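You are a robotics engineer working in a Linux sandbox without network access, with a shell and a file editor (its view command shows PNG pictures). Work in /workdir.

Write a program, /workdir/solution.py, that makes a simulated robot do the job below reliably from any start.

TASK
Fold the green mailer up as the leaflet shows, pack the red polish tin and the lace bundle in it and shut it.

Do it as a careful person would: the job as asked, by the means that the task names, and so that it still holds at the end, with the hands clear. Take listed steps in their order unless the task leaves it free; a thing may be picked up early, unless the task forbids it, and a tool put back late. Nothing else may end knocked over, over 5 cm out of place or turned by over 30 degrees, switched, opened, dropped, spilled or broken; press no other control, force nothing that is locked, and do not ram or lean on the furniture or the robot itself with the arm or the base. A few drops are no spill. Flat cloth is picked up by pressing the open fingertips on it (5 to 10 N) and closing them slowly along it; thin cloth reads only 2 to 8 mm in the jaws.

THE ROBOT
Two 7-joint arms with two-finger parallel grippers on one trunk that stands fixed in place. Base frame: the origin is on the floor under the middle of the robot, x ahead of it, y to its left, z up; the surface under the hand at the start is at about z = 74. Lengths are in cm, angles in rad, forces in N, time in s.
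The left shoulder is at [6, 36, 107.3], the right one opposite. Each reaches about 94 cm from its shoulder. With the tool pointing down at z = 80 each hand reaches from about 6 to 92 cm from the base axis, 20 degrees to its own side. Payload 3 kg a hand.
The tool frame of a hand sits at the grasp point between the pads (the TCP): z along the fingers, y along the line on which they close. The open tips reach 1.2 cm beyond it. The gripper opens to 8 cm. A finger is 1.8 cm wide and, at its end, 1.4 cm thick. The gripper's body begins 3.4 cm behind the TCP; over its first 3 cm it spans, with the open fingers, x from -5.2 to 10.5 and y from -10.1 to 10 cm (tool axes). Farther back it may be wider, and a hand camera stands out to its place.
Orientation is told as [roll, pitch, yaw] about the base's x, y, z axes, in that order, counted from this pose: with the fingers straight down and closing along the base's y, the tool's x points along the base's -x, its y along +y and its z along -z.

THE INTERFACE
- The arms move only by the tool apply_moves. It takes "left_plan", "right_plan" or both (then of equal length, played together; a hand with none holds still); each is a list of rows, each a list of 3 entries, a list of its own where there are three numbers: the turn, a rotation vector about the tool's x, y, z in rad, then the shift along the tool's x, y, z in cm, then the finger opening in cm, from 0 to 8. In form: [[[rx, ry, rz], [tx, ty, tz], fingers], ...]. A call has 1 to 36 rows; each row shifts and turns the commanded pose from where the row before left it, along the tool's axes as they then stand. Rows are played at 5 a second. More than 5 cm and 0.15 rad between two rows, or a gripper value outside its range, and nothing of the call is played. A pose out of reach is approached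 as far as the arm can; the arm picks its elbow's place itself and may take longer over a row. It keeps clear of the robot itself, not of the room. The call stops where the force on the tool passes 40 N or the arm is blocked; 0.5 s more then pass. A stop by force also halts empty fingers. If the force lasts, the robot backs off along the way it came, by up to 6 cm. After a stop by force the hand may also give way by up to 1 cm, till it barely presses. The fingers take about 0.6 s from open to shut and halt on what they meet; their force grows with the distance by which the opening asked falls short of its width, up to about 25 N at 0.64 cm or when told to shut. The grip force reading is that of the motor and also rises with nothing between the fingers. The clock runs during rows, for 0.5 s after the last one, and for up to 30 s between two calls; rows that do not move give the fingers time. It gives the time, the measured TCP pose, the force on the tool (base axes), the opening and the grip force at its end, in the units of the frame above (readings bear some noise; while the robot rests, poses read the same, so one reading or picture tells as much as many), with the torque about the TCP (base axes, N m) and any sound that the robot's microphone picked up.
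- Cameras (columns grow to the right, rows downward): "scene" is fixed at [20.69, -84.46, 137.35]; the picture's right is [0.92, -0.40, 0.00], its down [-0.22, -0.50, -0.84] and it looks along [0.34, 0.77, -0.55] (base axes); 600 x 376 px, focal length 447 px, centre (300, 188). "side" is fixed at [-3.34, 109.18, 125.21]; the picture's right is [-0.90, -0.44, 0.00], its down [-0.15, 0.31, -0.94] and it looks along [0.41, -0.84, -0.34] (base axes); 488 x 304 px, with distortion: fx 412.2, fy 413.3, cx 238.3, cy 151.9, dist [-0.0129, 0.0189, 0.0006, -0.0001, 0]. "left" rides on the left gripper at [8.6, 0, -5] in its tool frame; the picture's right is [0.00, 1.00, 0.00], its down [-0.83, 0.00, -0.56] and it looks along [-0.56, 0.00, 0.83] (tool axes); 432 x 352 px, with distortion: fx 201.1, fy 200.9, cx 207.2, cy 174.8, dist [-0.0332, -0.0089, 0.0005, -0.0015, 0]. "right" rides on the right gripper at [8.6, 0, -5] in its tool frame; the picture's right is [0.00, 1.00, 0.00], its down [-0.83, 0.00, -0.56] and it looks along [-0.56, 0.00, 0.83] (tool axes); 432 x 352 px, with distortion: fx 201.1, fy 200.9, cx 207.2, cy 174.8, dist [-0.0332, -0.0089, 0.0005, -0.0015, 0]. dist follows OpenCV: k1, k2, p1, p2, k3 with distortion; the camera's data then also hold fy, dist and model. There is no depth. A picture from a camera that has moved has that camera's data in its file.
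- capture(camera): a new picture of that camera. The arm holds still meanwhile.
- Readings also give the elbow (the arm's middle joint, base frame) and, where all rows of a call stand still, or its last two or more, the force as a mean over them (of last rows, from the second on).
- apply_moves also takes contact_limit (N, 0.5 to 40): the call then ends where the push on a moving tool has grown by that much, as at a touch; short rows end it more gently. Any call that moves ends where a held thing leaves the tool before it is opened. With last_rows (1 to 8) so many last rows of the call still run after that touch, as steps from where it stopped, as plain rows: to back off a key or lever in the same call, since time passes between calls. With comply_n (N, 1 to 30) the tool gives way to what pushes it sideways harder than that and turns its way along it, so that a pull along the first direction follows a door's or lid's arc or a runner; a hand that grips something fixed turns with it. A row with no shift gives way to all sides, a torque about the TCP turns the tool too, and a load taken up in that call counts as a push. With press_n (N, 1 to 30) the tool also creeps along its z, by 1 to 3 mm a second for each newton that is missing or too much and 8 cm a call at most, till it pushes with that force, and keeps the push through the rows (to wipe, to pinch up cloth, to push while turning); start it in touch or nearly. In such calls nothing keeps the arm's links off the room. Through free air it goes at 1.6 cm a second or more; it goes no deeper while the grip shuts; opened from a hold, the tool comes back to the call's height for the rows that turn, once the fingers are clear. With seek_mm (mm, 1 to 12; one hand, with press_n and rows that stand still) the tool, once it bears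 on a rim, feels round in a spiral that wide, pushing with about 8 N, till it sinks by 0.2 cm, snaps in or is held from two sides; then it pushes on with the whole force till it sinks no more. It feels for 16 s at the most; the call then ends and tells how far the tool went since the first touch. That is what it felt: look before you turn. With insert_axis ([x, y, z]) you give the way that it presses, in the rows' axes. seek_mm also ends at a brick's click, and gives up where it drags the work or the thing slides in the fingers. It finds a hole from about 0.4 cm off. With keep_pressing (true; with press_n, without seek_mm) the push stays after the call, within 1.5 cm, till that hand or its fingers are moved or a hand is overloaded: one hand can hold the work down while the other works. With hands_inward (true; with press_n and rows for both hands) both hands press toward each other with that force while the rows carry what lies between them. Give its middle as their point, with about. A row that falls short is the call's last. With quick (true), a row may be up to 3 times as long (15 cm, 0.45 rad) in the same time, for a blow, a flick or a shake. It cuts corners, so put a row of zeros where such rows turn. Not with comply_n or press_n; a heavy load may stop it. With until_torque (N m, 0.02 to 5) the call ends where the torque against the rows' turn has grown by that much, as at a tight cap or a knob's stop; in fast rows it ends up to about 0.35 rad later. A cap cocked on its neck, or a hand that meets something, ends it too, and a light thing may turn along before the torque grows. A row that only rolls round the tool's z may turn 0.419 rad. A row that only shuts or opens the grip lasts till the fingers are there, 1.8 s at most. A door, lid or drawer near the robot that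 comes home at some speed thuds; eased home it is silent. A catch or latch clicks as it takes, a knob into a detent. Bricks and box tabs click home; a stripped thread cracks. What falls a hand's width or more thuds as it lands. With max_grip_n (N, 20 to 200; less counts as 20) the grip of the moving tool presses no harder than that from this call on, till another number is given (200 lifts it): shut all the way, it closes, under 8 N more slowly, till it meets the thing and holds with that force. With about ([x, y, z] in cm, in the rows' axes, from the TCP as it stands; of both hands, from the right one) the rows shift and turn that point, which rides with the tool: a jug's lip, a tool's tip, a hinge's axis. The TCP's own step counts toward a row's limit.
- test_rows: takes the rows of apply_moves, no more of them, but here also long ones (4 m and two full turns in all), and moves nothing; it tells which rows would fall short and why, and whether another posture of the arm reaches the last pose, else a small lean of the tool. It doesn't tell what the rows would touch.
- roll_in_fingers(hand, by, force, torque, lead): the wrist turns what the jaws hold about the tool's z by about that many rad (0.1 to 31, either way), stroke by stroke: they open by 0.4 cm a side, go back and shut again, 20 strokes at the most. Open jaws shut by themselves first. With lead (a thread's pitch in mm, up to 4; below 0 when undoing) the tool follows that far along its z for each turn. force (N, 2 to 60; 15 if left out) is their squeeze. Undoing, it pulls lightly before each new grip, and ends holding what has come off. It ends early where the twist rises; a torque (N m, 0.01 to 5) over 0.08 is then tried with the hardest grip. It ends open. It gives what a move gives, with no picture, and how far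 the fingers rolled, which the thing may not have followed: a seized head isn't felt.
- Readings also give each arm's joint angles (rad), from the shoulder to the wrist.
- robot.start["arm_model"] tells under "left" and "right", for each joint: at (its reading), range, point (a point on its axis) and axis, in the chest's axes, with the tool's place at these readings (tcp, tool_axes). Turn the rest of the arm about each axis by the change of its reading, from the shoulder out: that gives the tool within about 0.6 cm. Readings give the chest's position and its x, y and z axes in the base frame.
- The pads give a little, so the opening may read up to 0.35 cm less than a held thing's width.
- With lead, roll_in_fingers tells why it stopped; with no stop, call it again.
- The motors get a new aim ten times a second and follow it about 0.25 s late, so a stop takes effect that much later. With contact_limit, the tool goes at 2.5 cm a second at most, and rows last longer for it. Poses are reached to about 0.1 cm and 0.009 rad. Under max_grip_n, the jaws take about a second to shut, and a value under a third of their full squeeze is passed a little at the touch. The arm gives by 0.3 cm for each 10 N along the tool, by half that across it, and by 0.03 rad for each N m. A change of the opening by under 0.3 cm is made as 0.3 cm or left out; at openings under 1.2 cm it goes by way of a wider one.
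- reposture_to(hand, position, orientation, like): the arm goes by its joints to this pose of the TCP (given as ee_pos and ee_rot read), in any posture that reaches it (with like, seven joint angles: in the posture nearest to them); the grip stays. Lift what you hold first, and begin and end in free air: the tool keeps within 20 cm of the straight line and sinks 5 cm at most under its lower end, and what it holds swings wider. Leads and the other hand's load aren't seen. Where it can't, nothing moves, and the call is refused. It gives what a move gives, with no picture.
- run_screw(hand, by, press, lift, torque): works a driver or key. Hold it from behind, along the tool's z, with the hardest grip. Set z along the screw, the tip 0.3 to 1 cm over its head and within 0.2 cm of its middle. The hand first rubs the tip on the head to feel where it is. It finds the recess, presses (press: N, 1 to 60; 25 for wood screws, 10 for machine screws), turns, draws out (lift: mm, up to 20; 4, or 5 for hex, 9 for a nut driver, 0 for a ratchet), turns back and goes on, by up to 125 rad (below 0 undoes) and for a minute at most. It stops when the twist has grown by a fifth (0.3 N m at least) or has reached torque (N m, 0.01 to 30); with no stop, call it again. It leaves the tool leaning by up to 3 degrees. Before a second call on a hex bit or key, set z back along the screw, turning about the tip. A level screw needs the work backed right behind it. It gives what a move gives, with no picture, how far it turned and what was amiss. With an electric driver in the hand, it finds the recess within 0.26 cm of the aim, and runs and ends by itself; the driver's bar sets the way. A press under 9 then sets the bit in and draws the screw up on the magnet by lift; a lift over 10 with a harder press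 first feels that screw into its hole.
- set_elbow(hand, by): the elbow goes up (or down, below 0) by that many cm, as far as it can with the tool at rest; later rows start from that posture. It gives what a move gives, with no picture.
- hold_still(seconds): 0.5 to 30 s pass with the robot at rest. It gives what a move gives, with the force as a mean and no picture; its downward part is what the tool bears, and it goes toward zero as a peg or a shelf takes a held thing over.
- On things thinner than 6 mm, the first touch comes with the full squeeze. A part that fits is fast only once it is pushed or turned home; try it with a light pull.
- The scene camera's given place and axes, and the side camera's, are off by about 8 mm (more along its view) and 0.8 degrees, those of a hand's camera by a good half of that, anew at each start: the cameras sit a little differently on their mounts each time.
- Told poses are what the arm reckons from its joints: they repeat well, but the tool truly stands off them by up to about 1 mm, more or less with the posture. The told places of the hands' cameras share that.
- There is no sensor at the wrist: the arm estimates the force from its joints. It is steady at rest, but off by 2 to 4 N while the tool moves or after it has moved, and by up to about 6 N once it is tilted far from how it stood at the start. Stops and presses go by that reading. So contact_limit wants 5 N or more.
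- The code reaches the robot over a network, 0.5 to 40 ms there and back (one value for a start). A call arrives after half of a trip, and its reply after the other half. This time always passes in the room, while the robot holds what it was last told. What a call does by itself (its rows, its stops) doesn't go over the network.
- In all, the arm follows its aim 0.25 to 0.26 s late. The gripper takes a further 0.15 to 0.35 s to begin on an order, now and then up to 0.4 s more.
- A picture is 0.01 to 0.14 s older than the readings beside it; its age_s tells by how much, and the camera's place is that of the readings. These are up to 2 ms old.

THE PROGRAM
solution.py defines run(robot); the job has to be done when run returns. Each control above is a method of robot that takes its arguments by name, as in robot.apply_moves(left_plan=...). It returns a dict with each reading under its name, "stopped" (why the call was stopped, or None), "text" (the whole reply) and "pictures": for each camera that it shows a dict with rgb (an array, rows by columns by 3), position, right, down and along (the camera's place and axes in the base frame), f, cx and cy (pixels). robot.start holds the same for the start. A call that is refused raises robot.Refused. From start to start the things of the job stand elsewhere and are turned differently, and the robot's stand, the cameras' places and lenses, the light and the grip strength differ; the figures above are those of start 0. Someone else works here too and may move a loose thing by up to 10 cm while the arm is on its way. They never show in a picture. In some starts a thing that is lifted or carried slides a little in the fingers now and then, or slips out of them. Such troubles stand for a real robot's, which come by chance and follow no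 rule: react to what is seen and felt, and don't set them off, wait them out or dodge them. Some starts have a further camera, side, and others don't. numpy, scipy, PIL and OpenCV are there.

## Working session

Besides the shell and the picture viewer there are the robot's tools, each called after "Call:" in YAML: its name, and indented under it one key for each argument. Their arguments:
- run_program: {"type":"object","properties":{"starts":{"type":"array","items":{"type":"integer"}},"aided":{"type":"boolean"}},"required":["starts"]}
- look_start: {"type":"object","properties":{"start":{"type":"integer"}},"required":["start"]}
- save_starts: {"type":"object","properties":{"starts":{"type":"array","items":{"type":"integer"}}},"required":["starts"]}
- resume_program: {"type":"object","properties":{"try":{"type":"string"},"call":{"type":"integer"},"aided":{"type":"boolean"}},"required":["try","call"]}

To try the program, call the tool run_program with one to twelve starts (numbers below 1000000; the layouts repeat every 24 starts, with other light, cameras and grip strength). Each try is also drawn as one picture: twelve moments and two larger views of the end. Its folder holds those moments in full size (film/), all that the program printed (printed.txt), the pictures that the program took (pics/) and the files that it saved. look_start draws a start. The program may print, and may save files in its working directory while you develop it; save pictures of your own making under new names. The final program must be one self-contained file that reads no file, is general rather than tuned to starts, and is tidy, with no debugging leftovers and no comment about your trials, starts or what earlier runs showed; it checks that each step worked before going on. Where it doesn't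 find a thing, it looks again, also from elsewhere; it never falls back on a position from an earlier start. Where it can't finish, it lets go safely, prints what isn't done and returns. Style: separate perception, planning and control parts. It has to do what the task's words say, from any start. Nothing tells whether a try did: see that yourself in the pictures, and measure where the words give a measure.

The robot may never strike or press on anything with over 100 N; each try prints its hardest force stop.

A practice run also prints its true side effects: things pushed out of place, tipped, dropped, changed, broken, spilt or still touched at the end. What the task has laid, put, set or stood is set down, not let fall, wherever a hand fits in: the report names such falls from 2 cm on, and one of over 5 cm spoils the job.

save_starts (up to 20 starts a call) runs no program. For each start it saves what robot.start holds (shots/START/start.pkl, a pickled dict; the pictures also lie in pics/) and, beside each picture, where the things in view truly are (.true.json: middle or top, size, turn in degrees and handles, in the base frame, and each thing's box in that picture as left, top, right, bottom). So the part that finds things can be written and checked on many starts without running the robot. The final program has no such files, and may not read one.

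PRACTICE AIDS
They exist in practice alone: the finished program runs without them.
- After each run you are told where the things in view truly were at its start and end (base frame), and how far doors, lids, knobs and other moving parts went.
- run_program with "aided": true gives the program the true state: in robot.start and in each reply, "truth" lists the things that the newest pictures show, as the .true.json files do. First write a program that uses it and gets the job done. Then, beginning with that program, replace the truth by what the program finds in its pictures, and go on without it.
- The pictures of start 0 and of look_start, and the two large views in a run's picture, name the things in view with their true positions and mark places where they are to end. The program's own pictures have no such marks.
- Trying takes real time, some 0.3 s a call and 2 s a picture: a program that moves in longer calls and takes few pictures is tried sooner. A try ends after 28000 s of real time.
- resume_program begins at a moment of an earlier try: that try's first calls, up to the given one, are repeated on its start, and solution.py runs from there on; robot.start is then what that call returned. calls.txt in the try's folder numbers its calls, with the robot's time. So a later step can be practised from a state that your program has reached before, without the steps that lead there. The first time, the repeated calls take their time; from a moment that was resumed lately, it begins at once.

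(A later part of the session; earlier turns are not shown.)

Call:
resume_program:
  try: "093_start102"
  call: 487
  aided: true

```text
start 102: the program ran to its end; ended at 815 s after 9 calls; force stops 0; side effects: wm laces is still touched; picture: runs/101_start102/film.png
truly, at the start (base frame, cm): green mailer middle [60.2, 6.4, 74.1], turned -107.0 degrees; red polish tin middle [39.2, 31.8, 75.0], turned 134.0 degrees; green mailer inside top [60.6, 6.3, 74.3], turned -107.0 degrees; lace bundle middle [63.4, -25.1, 74.8], turned -164.0 degrees; green mailer right inner wall middle [54.5, -12.6, 74.1], turned to 0.0 degrees (shut 90.0, open 0.0); green mailer right wall top middle [55.5, -9.4, 74.1], turned to 0.0 degrees (shut 90.0, open 0.0); green mailer right back ear middle [65.1, -7.5, 74.1], turned to 0.0 degrees (shut 90.0, open 0.0); green mailer left front ear middle [55.4, 20.4, 74.1], turned to -0.0 degrees (shut 90.0, open 0.0); green mailer right outer wall middle [56.5, -6.0, 74.1], turned to -0.0 degrees (shut 90.0, open 0.0); green mailer right lid wing middle [73.8, -9.2, 74.1], turned to 0.0 degrees (shut 90.0, open 0.0); green mailer left inner wall middle [65.9, 25.5, 74.1], turned to 0.0 degrees (shut 90.0, open 0.0); leaflet middle [84.1, -40.2, 87.3], turned -96.0 degrees; green mailer left wall top middle [65.0, 22.2, 74.1], turned to 0.0 degrees (shut 90.0, open 0.0); green mailer left outer wall middle [64.0, 18.9, 74.1], turned to -0.0 degrees (shut 90.0, open 0.0); green mailer right front ear middle [48.5, -2.6, 74.1], turned to -0.0 degrees (shut 90.0, open 0.0); green mailer front wall middle [51.8, 9.0, 74.1], turned to 0.0 degrees (shut 90.0, open 0.0)
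truly, at the end (base frame, cm): green mailer middle [52.9, 8.0, 74.1], turned -77.0 degrees; red polish tin middle [43.0, 48.0, 75.0], turned 135.0 degrees; green mailer inside top [53.3, 8.1, 74.3], turned -77.0 degrees; lace bundle middle [53.6, 6.0, 76.6], turned -127.0 degrees; green mailer right front ear middle [51.9, -1.9, 77.2], turned to 89.5 degrees (shut 90.0, open 0.0); green mailer right inner wall middle [54.9, -0.9, 77.4], turned to 89.4 degrees (shut 90.0, open 0.0); green mailer front wall middle [47.4, 6.8, 77.3], turned to 90.0 degrees (shut 90.0, open 0.0); green mailer right outer wall middle [55.1, -1.6, 77.3], turned to 89.6 degrees (shut 90.0, open 0.0); green mailer right wall top middle [55.0, -1.2, 80.5], turned to 89.9 degrees (shut 90.0, open 0.0); green mailer back wall middle [58.4, 9.3, 77.3], turned to 89.4 degrees (shut 90.0, open 0.0); green mailer lid middle [58.5, 9.3, 85.9], turned to -0.2 degrees (shut 90.0, open 0.0); green mailer right lid wing middle [61.0, -1.4, 86.0], turned to -0.6 degrees (shut 90.0, open 0.0); green mailer left inner wall middle [50.8, 16.9, 77.4], turned to 89.9 degrees (shut 90.0, open 0.0); green mailer left wall top middle [50.7, 17.3, 80.5], turned to 89.4 degrees (shut 90.0, open 0.0); green mailer left outer wall middle [50.7, 17.6, 77.3], turned to 89.6 degrees (shut 90.0, open 0.0); green mailer tuck flap middle [58.6, 9.3, 94.2], turned to 0.9 degrees (shut 90.0, open 0.0)
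truly, parts that move: green mailer right inner wall turns from 90 (shut) to 0 (open) degrees: 0 at the start, 0 to 89.4 on the way, 89.4 at the end; green mailer right wall top turns from 90 (shut) to 0 (open) degrees: 0 at the start, 0 to 89.9 on the way, 89.9 at the end; green mailer right back ear turns from 90 (shut) to 0 (open) degrees: 0 at the start, 0 to 0 on the way, 0 at the end; green mailer left front ear turns from 90 (shut) to 0 (open) degrees: -0 at the start, -0 to -0 on the way, -0 at the end; green mailer right outer wall turns from 90 (shut) to 0 (open) degrees: -0 at the start, -0 to 89.6 on the way, 89.6 at the end; green mailer right lid wing turns from 90 (shut) to 0 (open) degrees: 0 at the start, -0.6 to 0.2 on the way, -0.6 at the end; green mailer left inner wall turns from 90 (shut) to 0 (open) degrees: 0 at the start, 0 to 89.9 on the way, 89.9 at the end; green mailer left wall top turns from 90 (shut) to 0 (open) degrees: 0 at the start, 0 to 89.4 on the way, 89.4 at the end
```

```bash
cd /workdir; cat runs/101_start102/log.txt | cut -c1-170
```

```text
 R [-2.55 -4.7   3.51] box [ 0.02 -0.02  0.1 ] -0 t 0 lid -0.0 0.2 [ 0.33 -3.06  2.7 ] 29.0
2 R [-2.45 -4.59  3.5 ] box [ 0.02 -0.02  0.1 ] -0 t 0 lid -0.0 0.2 [ 0.45 -2.88  2.7 ] 30.0
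4 R [-2.44 -4.62  3.49] box [ 0.02 -0.02  0.1 ] -0 t 0 lid -0.0 0.2 [ 0.35 -2.86  2.7 ] 32.0
6 R [-2.38 -4.6   3.5 ] box [ 0.02 -0.02  0.1 ] -0 t 0 lid -0.0 0.2 [ 0.38 -2.67  2.7 ] 34.0
8 R [-2.34 -4.58  3.49] box [ 0.02 -0.02  0.1 ] -0 t 0 lid -0.0 0.2 [ 0.39 -2.57  2.6 ] 36.0
10 R [-2.25 -4.57  3.45] box [ 0.02 -0.02  0.1 ] -0 t 0 lid -0.0 0.2 [ 0.3  -2.46  2.6 ] 38.0
12 R [-2.28 -4.47  3.46] box [ 0.02 -0.02  0.1 ] 1 t 0 lid -0.0 0.2 [ 0.27 -2.36  2.6 ] 39.0
14 R [-2.32 -4.48  3.46] box [ 0.02 -0.02  0.1 ] 2 t 0 lid -0.0 -0.1 [ 0.25 -2.27  2.6 ] 40.0
16 R [-2.3  -4.34  3.46] box [-0.08 -0.01  0.1 ] 4 t 0 lid -0.1 -0.4 [ 0.19 -2.18  2.6 ] 40.0
18 R [-2.31 -4.27  3.46] box [-0.08 -0.01  0.2 ] 6 t 0 lid -0.2 -0.6 [ 0.23 -2.11  2.6 ] 40.0
end 466 t815 peak2
```

```bash
cd /workdir && wc -l src/* && cat src/f_place.py
```

```text
   200 src/a_base.py
    57 src/b_model.py
    28 src/c_site.py
   329 src/c_zeyes.py
   111 src/d_arm.py
   285 src/e_fold.py
   302 src/f_place.py
   144 src/g_hands.py
   645 src/h_job.py
  2101 total
# =========================================================================== planning: places

def aimed(target, camera, tilt, distance):
    """A hand pose whose camera sees a point over the fingers; tilt makes it look more steeply down."""
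    rot = lean(camera, -tilt) @ down(camera)
    return Pose(target - rot @ (CAMERA + distance * np.array([-sin(24), 0.0, cos(24)])), rot, 8.0)


def viewing(box, hand, ahead=0.0):
    """The pose from which a hand's camera usually overlooks the mailer."""
    camera = 180.0 - 65.0 * SIDE_OF[hand]
    return Pose(box.world((ahead, 0.0, 0.0)) + 12.0 * toward(camera), down(camera), 8.0).over(OVERHEAD)


def ear_view(box, side):
    """From the side and well back, where an ear that is not folded in shows against the table."""
    return box.pose((3.0, 11.0 * side, 0.0), down(90 * side), 8.0).over(OVERHEAD)


def inside_view(box):
    return aimed(box.origin, box.heading + 180.0, 20.0, 38.0)


def overviews(hand):
    """Views over the table: first those that between the two hands show most of it."""
    return [aimed(np.array([x, y * SIDE_OF[hand], TABLE]), 180.0, 28.0, distance)
            for x, y, distance in ((48, 22, 50), (63, 20, 50), (45, 44, 42), (50, 0, 42), (62, 40, 42))]


def calibration_views(box, hand):
    """Views of the flat blank from several sides and distances."""
    views = (-10, 22, 42), (25, 15, 23), (55, 0, 34), (80, 10, 23), (115, 15, 38), (150, 25, 25), (-20, 10, 24)
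    return [aimed(box.world((5.0, 0.0, 0.0)), 180.0 - turn * SIDE_OF[hand], tilt, distance)
            for turn, tilt, distance in views]


def approach(grip, opening=4.0):
    """The way along the fingers to astride a panel."""
    return [grip.opened(opening).backed(5.0), grip.opened(opening)]


def stroke_work(box):
    """The paths (hand, poses) of a stage of the job, for a mailer at this place."""
    back, handle = BackFold(box), HandleFold(box, -1)
    return [(LEFT, [back.start] + back.stroke), (RIGHT, [handle.start, handle.grip]), (LEFT, [handle.holder])]


def front_work(box):
    front, grip = FrontFold(box), HandleFold(box, -1).grip
    return [(RIGHT, [grip] + front.retreat(front.tilt(grip, front.TILT))), (LEFT, front.path())]


def back_work(box):
    back = BackFold(box)
    return [(LEFT, back.path(18)), (RIGHT, [back.holder]),
            (RIGHT, approach(front_grip(box, RIGHT, 55)) + [front_grip(box, RIGHT)]), (LEFT, [FrontFold(box).at(60)])]


def side_work(box, side):
    hand, holder = HAND_ON[side], HAND_ON[-side]
    return [(hand, ear_sweep(box, side, True)[0]), (hand, SideFold(box, side).path()),
            (hand, back_ear_hook(box, side)[0]), (hand, ear_sweep(box, side, False)[0]),
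            (hand, [ear_view(box, side)]), (holder, [front_grip(box, holder)]), (LEFT, approach(front_grip(box, LEFT)))]


def packing_work(box):
    grips = {(name, side): grasp(name, box.shifted(-9.0, 26.0 * side, 180), 0, OFFSET[name])
             for name, side in ((LACE, -1), (TIN, 1))}
    return [(HAND_ON[side], packing_way(box, name, side, grip, OFFSET[name])) for (name, side), grip in grips.items()
            ] + [(LEFT, [inside_view(box)]), (RIGHT, approach(side_grip(box, RIGHT)))]


def closing_work(box):
    return [(LEFT, sum(lid_tuck(box), [])),
            (LEFT, approach(flap_grip(box, 0, 0)) + [flap_grip(box, 0, deg) for deg in (55, 110)])
            ] + [(hand, path) for hand, side in SIDE_OF.items()
                 for path in (approach(side_grip(box, hand)), sum(wing_fold(box, side), []))]


# holds on the flat blank: hand, side and the heading of the hand's camera. The stages begin with the first.
HOLDS = list(itertools.product((RIGHT, LEFT), (-1, 1), (180, 0)))

# stage: its work, the place that suits the arms best, and the angles that the mailer has by then
STANDING = {FRONT: 90, BACK: 90, BACK_EAR[1]: -30, BACK_EAR[-1]: -30}
HALF_DONE = {**STANDING, OUTER[1]: 90, RIDGE[1]: 90, INNER[1]: 90, FRONT_EAR[1]: 90, BACK_EAR[1]: 90}
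OPEN_BOX = {**HALF_DONE, OUTER[-1]: 90, RIDGE[-1]: 90, INNER[-1]: 90, FRONT_EAR[-1]: 90, BACK_EAR[-1]: 90}
STAGES = {
    "stroke": (stroke_work, Frame(45, 7, 32), {}),
    "front": (front_work, Frame(45, 7, 32), {}),
    "back": (back_work, Frame(45, 7, 32), {}),
    1: (lambda box: side_work(box, 1), Frame(53, 8, 2), STANDING),
    -1: (lambda box: side_work(box, -1), Frame(53, 8, 2), HALF_DONE),
    "packing": (packing_work, Frame(53, 8, 2), OPEN_BOX),
    "closing": (closing_work, Frame(53, 8, 2), OPEN_BOX)}


def footprint(box, angles, count=3):
    """So many points along each edge of the mailer's panels."""
    corners = [faces[1] for faces in panel_faces(angles).values()]
    return box.world(np.vstack([c + i / count * (np.roll(c, 1, 0) - c) for c in corners for i in range(count)]))


def surroundings(box):
    """Points of the table around the folded box, where a hand has no room to pick a thing up."""
    return box.world([(x, y, 0.0) for x in range(-12, 21, 4) for y in range(-20, 21, 4)])


def crowds(box, point):
    return np.linalg.norm(surroundings(box) - point, axis=1).min() < 3.0


def grasp(name, place, turn, offset, tilt=0.0):
    """The open fingers astride a loose thing, offset along it toward the camera and leaning away from that."""
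    return place.pose(offset * toward(turn) + (0.0, 0.0, 0.55 + sin(tilt)), lean(turn, -tilt) @ down(turn),
                      8.0 if name == TIN else 6.0)


def parking_way(spot, grip):
    """Toward the robot first, which is away from the leaflet."""
    x, y, _ = spot - grip.p
    shifts = (0, 0, CARRIED), (min(x + 5.0, 0.0), 0, CARRIED), (x, y, CARRIED), (x, y, 0)
    return [grip.shifted(shift) for shift in shifts]


def packing_way(box, name, side, grip, offset):
    """Low round the lid's wing, over the rim from the front, and down into one half of the box.

    The hand's body has to stay over the rim and off the lid; so the lace bundle goes in aslant, held near its end.
    It clears the rim even if its free end droops.
    """
    slot = box.shifted(-1.2, 3.4 * side, 180) if name == TIN else box.shifted(0.25, 3.2 * side, 180 - 29 * side)
    put = grasp(name, slot, 0.0, offset).raised(1.65)
    x, y, z = box.local(grip.raised(CARRIED).p)
    if abs(y) > 14.0:
        low = [Pose(box.world((x, np.sign(y) * max(abs(y), 26.0), z)), grip.rot, 0.0)] * int(x > -9.0) + [
            Pose(box.world((-9.0, np.sign(y) * 26.0, z)), put.rot, 0.0)]
    else:
        low = [Pose(box.world((min(x, -19.0), y, z)), put.rot, 0.0)]
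    return [grip.raised(CARRIED)] + low + [
        low[-1].raised(11.5 - CARRIED), put.raised(9.5).shifted(box.rot @ (-4.0, 0.0, 0.0)), put.raised(5.6), put]


class Planner:
    """Chooses where on the table the work is done, so that the arms reach it and keep off the leaflet."""

    GOOD = 0.25     # ease of the arms at which the search ends

    def __init__(self, arms, site):
        self.arms, self.site = arms, site

    def ease(self, work, needed=0.0):
        """The worst ease of the arms over some work, less near the leaflet; below 0 where it cannot be done."""
        paths = [self.arms[hand].way_up(path[0])[::-1] + path for hand, path in work]
        hulls = [pose.hull() for path in paths for pose in dense(path[0], path, 5.0, 20.0)]
        worst = 0.125 * (self.site.leaflet_gap(np.vstack(hulls)) - 1.0)
        for hand, path in work:
            if worst < needed:
                break
            worst = min(worst, self.arms[hand].posture_for(path)[0])
        return worst

    def place(self, stage, here, shunned=()):
        """Where to do a stage: here if that will do, or else near the place that suits the arms. Not by some points."""
        work, best_place, angles = STAGES[stage]
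        grid = itertools.product(range(-15, 16, 3), range(-18, 31, 3), range(-50, 21, 5))
        places = [Frame(*best_place.origin[:2] + (x, y), best_place.heading + turn) for x, y, turn in grid]
        places.sort(key=lambda p: p.distance(best_place, 25.0) + 1.5 * max(0.0, 12.0 - self.site.inset(p.origin)))
        best = (0.0, None)
        for count, place in enumerate([here] * (here.distance(best_place, 25.0) < 12.0) + places):
            if best[0] > self.GOOD * (1.0 - count / len(places)):
                break
            if (self.site.inset(place.origin) > 7.0 and self.site.leaflet_gap(footprint(place, angles)) > 3.0
                    and not any(crowds(place, point) for point in shunned)):
                ease = self.ease(work(place), best[0])
                for off in (1.0, -1.0):             # the mailer never gets there exactly
                    if ease > best[0]:
                        ease = min(ease, 4.0 * self.ease(work(place.shifted(0.7 * off, -0.7 * off, 1.5 * off))))
                if ease > best[0]:
                    best = (ease, place)
        require(best[1], "there is no room on the table for the work")
        return best[1]

    def routes(self, box, goal, angles):
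        """The ways, as frames, by which the mailer gets to a goal without brushing the leaflet."""
        needed = min(2.8, *(self.site.leaflet_gap(footprint(end, angles)) for end in (box, goal))) - 0.3
        pivots = [goal.origin + (x, y, 0) for x, y in ((0, 0), (0, 8), (8, 0), (0, 16), (8, 10), (8, -10), (16, 0))]
        turns = [[Frame(x, y, box.heading), Frame(x, y, goal.heading)] for x, y, _ in pivots]
        for stops in [[]] + [[start.blend(end, 0.5)] for start, end in turns[:2]] + turns:
            legs = zip([box] + stops, stops + [goal])
            frames = [a.blend(b, share) for a, b in legs
                      for share in np.linspace(0.0, 1.0, 2 + int(a.distance(b, 25.0) / 4.0))[1:]]
            if all(self.site.leaflet_gap(footprint(frame, angles)) > needed and self.site.inset(frame.origin) > 4.0
                   for frame in frames[::-1]):
                yield frames

    def route(self, box, goal, angles):
        frames = next(self.routes(box, goal, angles), None)
        require(frames, "the mailer cannot be brought past the leaflet")
        return frames

    def handles(self, box, holds, shunned=()):
        """The ways (a hold, and the heading of the other hand's camera) to take the flat blank, with their merit."""
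        ways = []
        for hold in holds:
            hand, options = hold[0], []
            for way in (hold + (-90,), hold + (90,)):
                fold = HandleFold(box, *way[1:])
                room = min(self.arms[hand].room_for(fold.holder, fold.start),
                           self.arms[OTHER[hand]].room_for(fold.start, fold.holder))
                if room > 6.0 and self.site.inset(fold.start.p) > -3.0:
                    work = [(hand, [fold.start, fold.grip]), (OTHER[hand], [fold.holder])]
                    ease = min(self.ease(work), (room - 5.0) / 25.0, self.GOOD)
                    options.append((ease * (1.0 if way[3] < 0 else 0.7) - 0.12 * shunned.count(way), way))
            ways += sorted(options)[-1:]
        return sorted(ways, reverse=True)

    def haul(self, box, ways, goal, angles, needed):
        """One of some ways to take the blank, and a route along which that hand gets it to a goal; or None."""
        for merit, way in ways:
            hand, fold = way[0], HandleFold(box, *way[1:])
            if merit > needed and self.ease([(hand, [box.carried(fold.grip, goal)])], needed) > needed:
                for route in itertools.islice(self.routes(box, goal, angles), 6):
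                    drag = [fold.start, fold.grip] + [box.carried(fold.grip, frame) for frame in route]
                    if self.ease([(hand, drag)], needed) > needed:
                        return way, route
        return None

    def next_haul(self, box, goal, angles, shunned):
        """To the goal by the usual hold; else to where that is possible; else as far round as can be."""
        turn = wrap(goal.heading - box.heading)
        stops = [Frame(*goal.origin[:2] + spot, goal.heading - np.sign(turn) * short)
                 for spot in itertools.product((0, 6, -5, 12), (0, 8, -8, 16))
                 for short in (*range(-15, int(abs(turn)), 15), abs(turn))]
        stops.sort(key=lambda stop: stop.distance(goal, 35.0))

        def hauls(ways):
            for needed in (0.15, 0.02):
                yield self.haul(box, [way for way in ways if way[1][:3] == HOLDS[0]], goal, angles, needed)
            for needed, stop in itertools.product((0.15, 0.05), stops):
                if self.haul(stop, self.handles(stop, HOLDS[:1]), goal, angles, needed):
                    yield self.haul(box, ways, stop, angles, needed)
            for needed, stop in itertools.product((0.15, 0.02), stops):
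                if stop.distance(box) > 4.0:
                    yield self.haul(box, ways, stop, angles, needed)

        for failed in [shunned] + [()] * bool(shunned):
            for haul in filter(None, hauls(self.handles(box, HOLDS, failed))):
                return haul
        raise Failure("neither hand can take the blank")

    def busy_points(self, route, places, angles, way=None):
        """Points low over the table that the mailer and the hands pass, along a route and until the box is packed."""
        points, box = [footprint(frame, angles) for frame in route], route[-1]
        if way:
            points += [HandleFold(frame, *way[1:]).grip.hull() for frame in route]
            points += [HandleFold(route[0], *way[1:]).start.hull()]
        for stage, place in places.items():
            angles = {**angles, **STAGES[stage][2]}
            points += [footprint(frame, angles) for frame in self.route(box, place, angles)]
            points += [pose.hull() for _, path in STAGES[stage][0](place) for pose in path]
            box = place
        points = np.vstack(points + [surroundings(box)])
        return points[points[:, 2] < TABLE + 4.5, :2]

    def transfer(self, name, place, way, packing, obstacles=np.zeros((0, 3))):
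        """How easily a loose thing can be taken along a way, by which hand and with which grasp."""
        hands = [hand for hand in OTHER if SIDE_OF[hand] * place.origin[1] > -12.0]
        hands.sort(key=lambda hand: -SIDE_OF[hand] * place.origin[1])
        turns = (0, 180) if name == LACE else (0, 45, -45, 90, -90, 180)
        best = (0.0, None, None)
        for tilt, hand, turn in itertools.product((0,) if packing else (0, 22), hands, turns):
            style = (turn, OFFSET[name] * packing, tilt)
            grip = grasp(name, place, *style)
            if grip.touches(obstacles):
                continue
            ease = self.ease([(hand, [grip.raised(9.0), grip] + way(hand, grip))], best[0])
            if ease > best[0]:
                best = (ease, hand, style)
            if ease > self.GOOD:
                break
        return best

    def parking(self, name, place, busy, box, obstacles):
        """The nearest place for a loose thing that is clear of some points, and from which it can be packed."""
        spots = np.array(list(itertools.product(range(28, 75, 3), range(-57, 61, 3), (TABLE,))))
        spots = [spot for spot in spots[np.argsort(np.linalg.norm(spots - place.origin, axis=1))]
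                 if self.site.inset(spot) > 8.0 and self.site.leaflet_gap(spot[None]) > 13.0
                 and np.linalg.norm(busy - spot[:2], axis=1).min() > RADIUS[name] + 5.0
                 and all(np.linalg.norm((spot - arm.shoulder)[:2]) > 30.0 for arm in self.arms.values())]
        best = (0.0, None)
        for spot in spots[:12] + spots[12:60:4]:
            ease = self.transfer(name, Frame(*spot[:2], place.heading), lambda hand, grip: packing_way(
                box, name, SIDE_OF[hand], grip, OFFSET[name]), True)[0]
            if ease > best[0]:
                ease = min(ease, self.transfer(
                    name, place, lambda hand, grip: parking_way(spot, grip), False, obstacles)[0])
                best = max(best, (ease, spot), key=lambda option: option[0])
            if best[0] > self.GOOD:
                break
        require(best[0] > 0.0, f"there is no free place for the {name}")
        return best[1]
```

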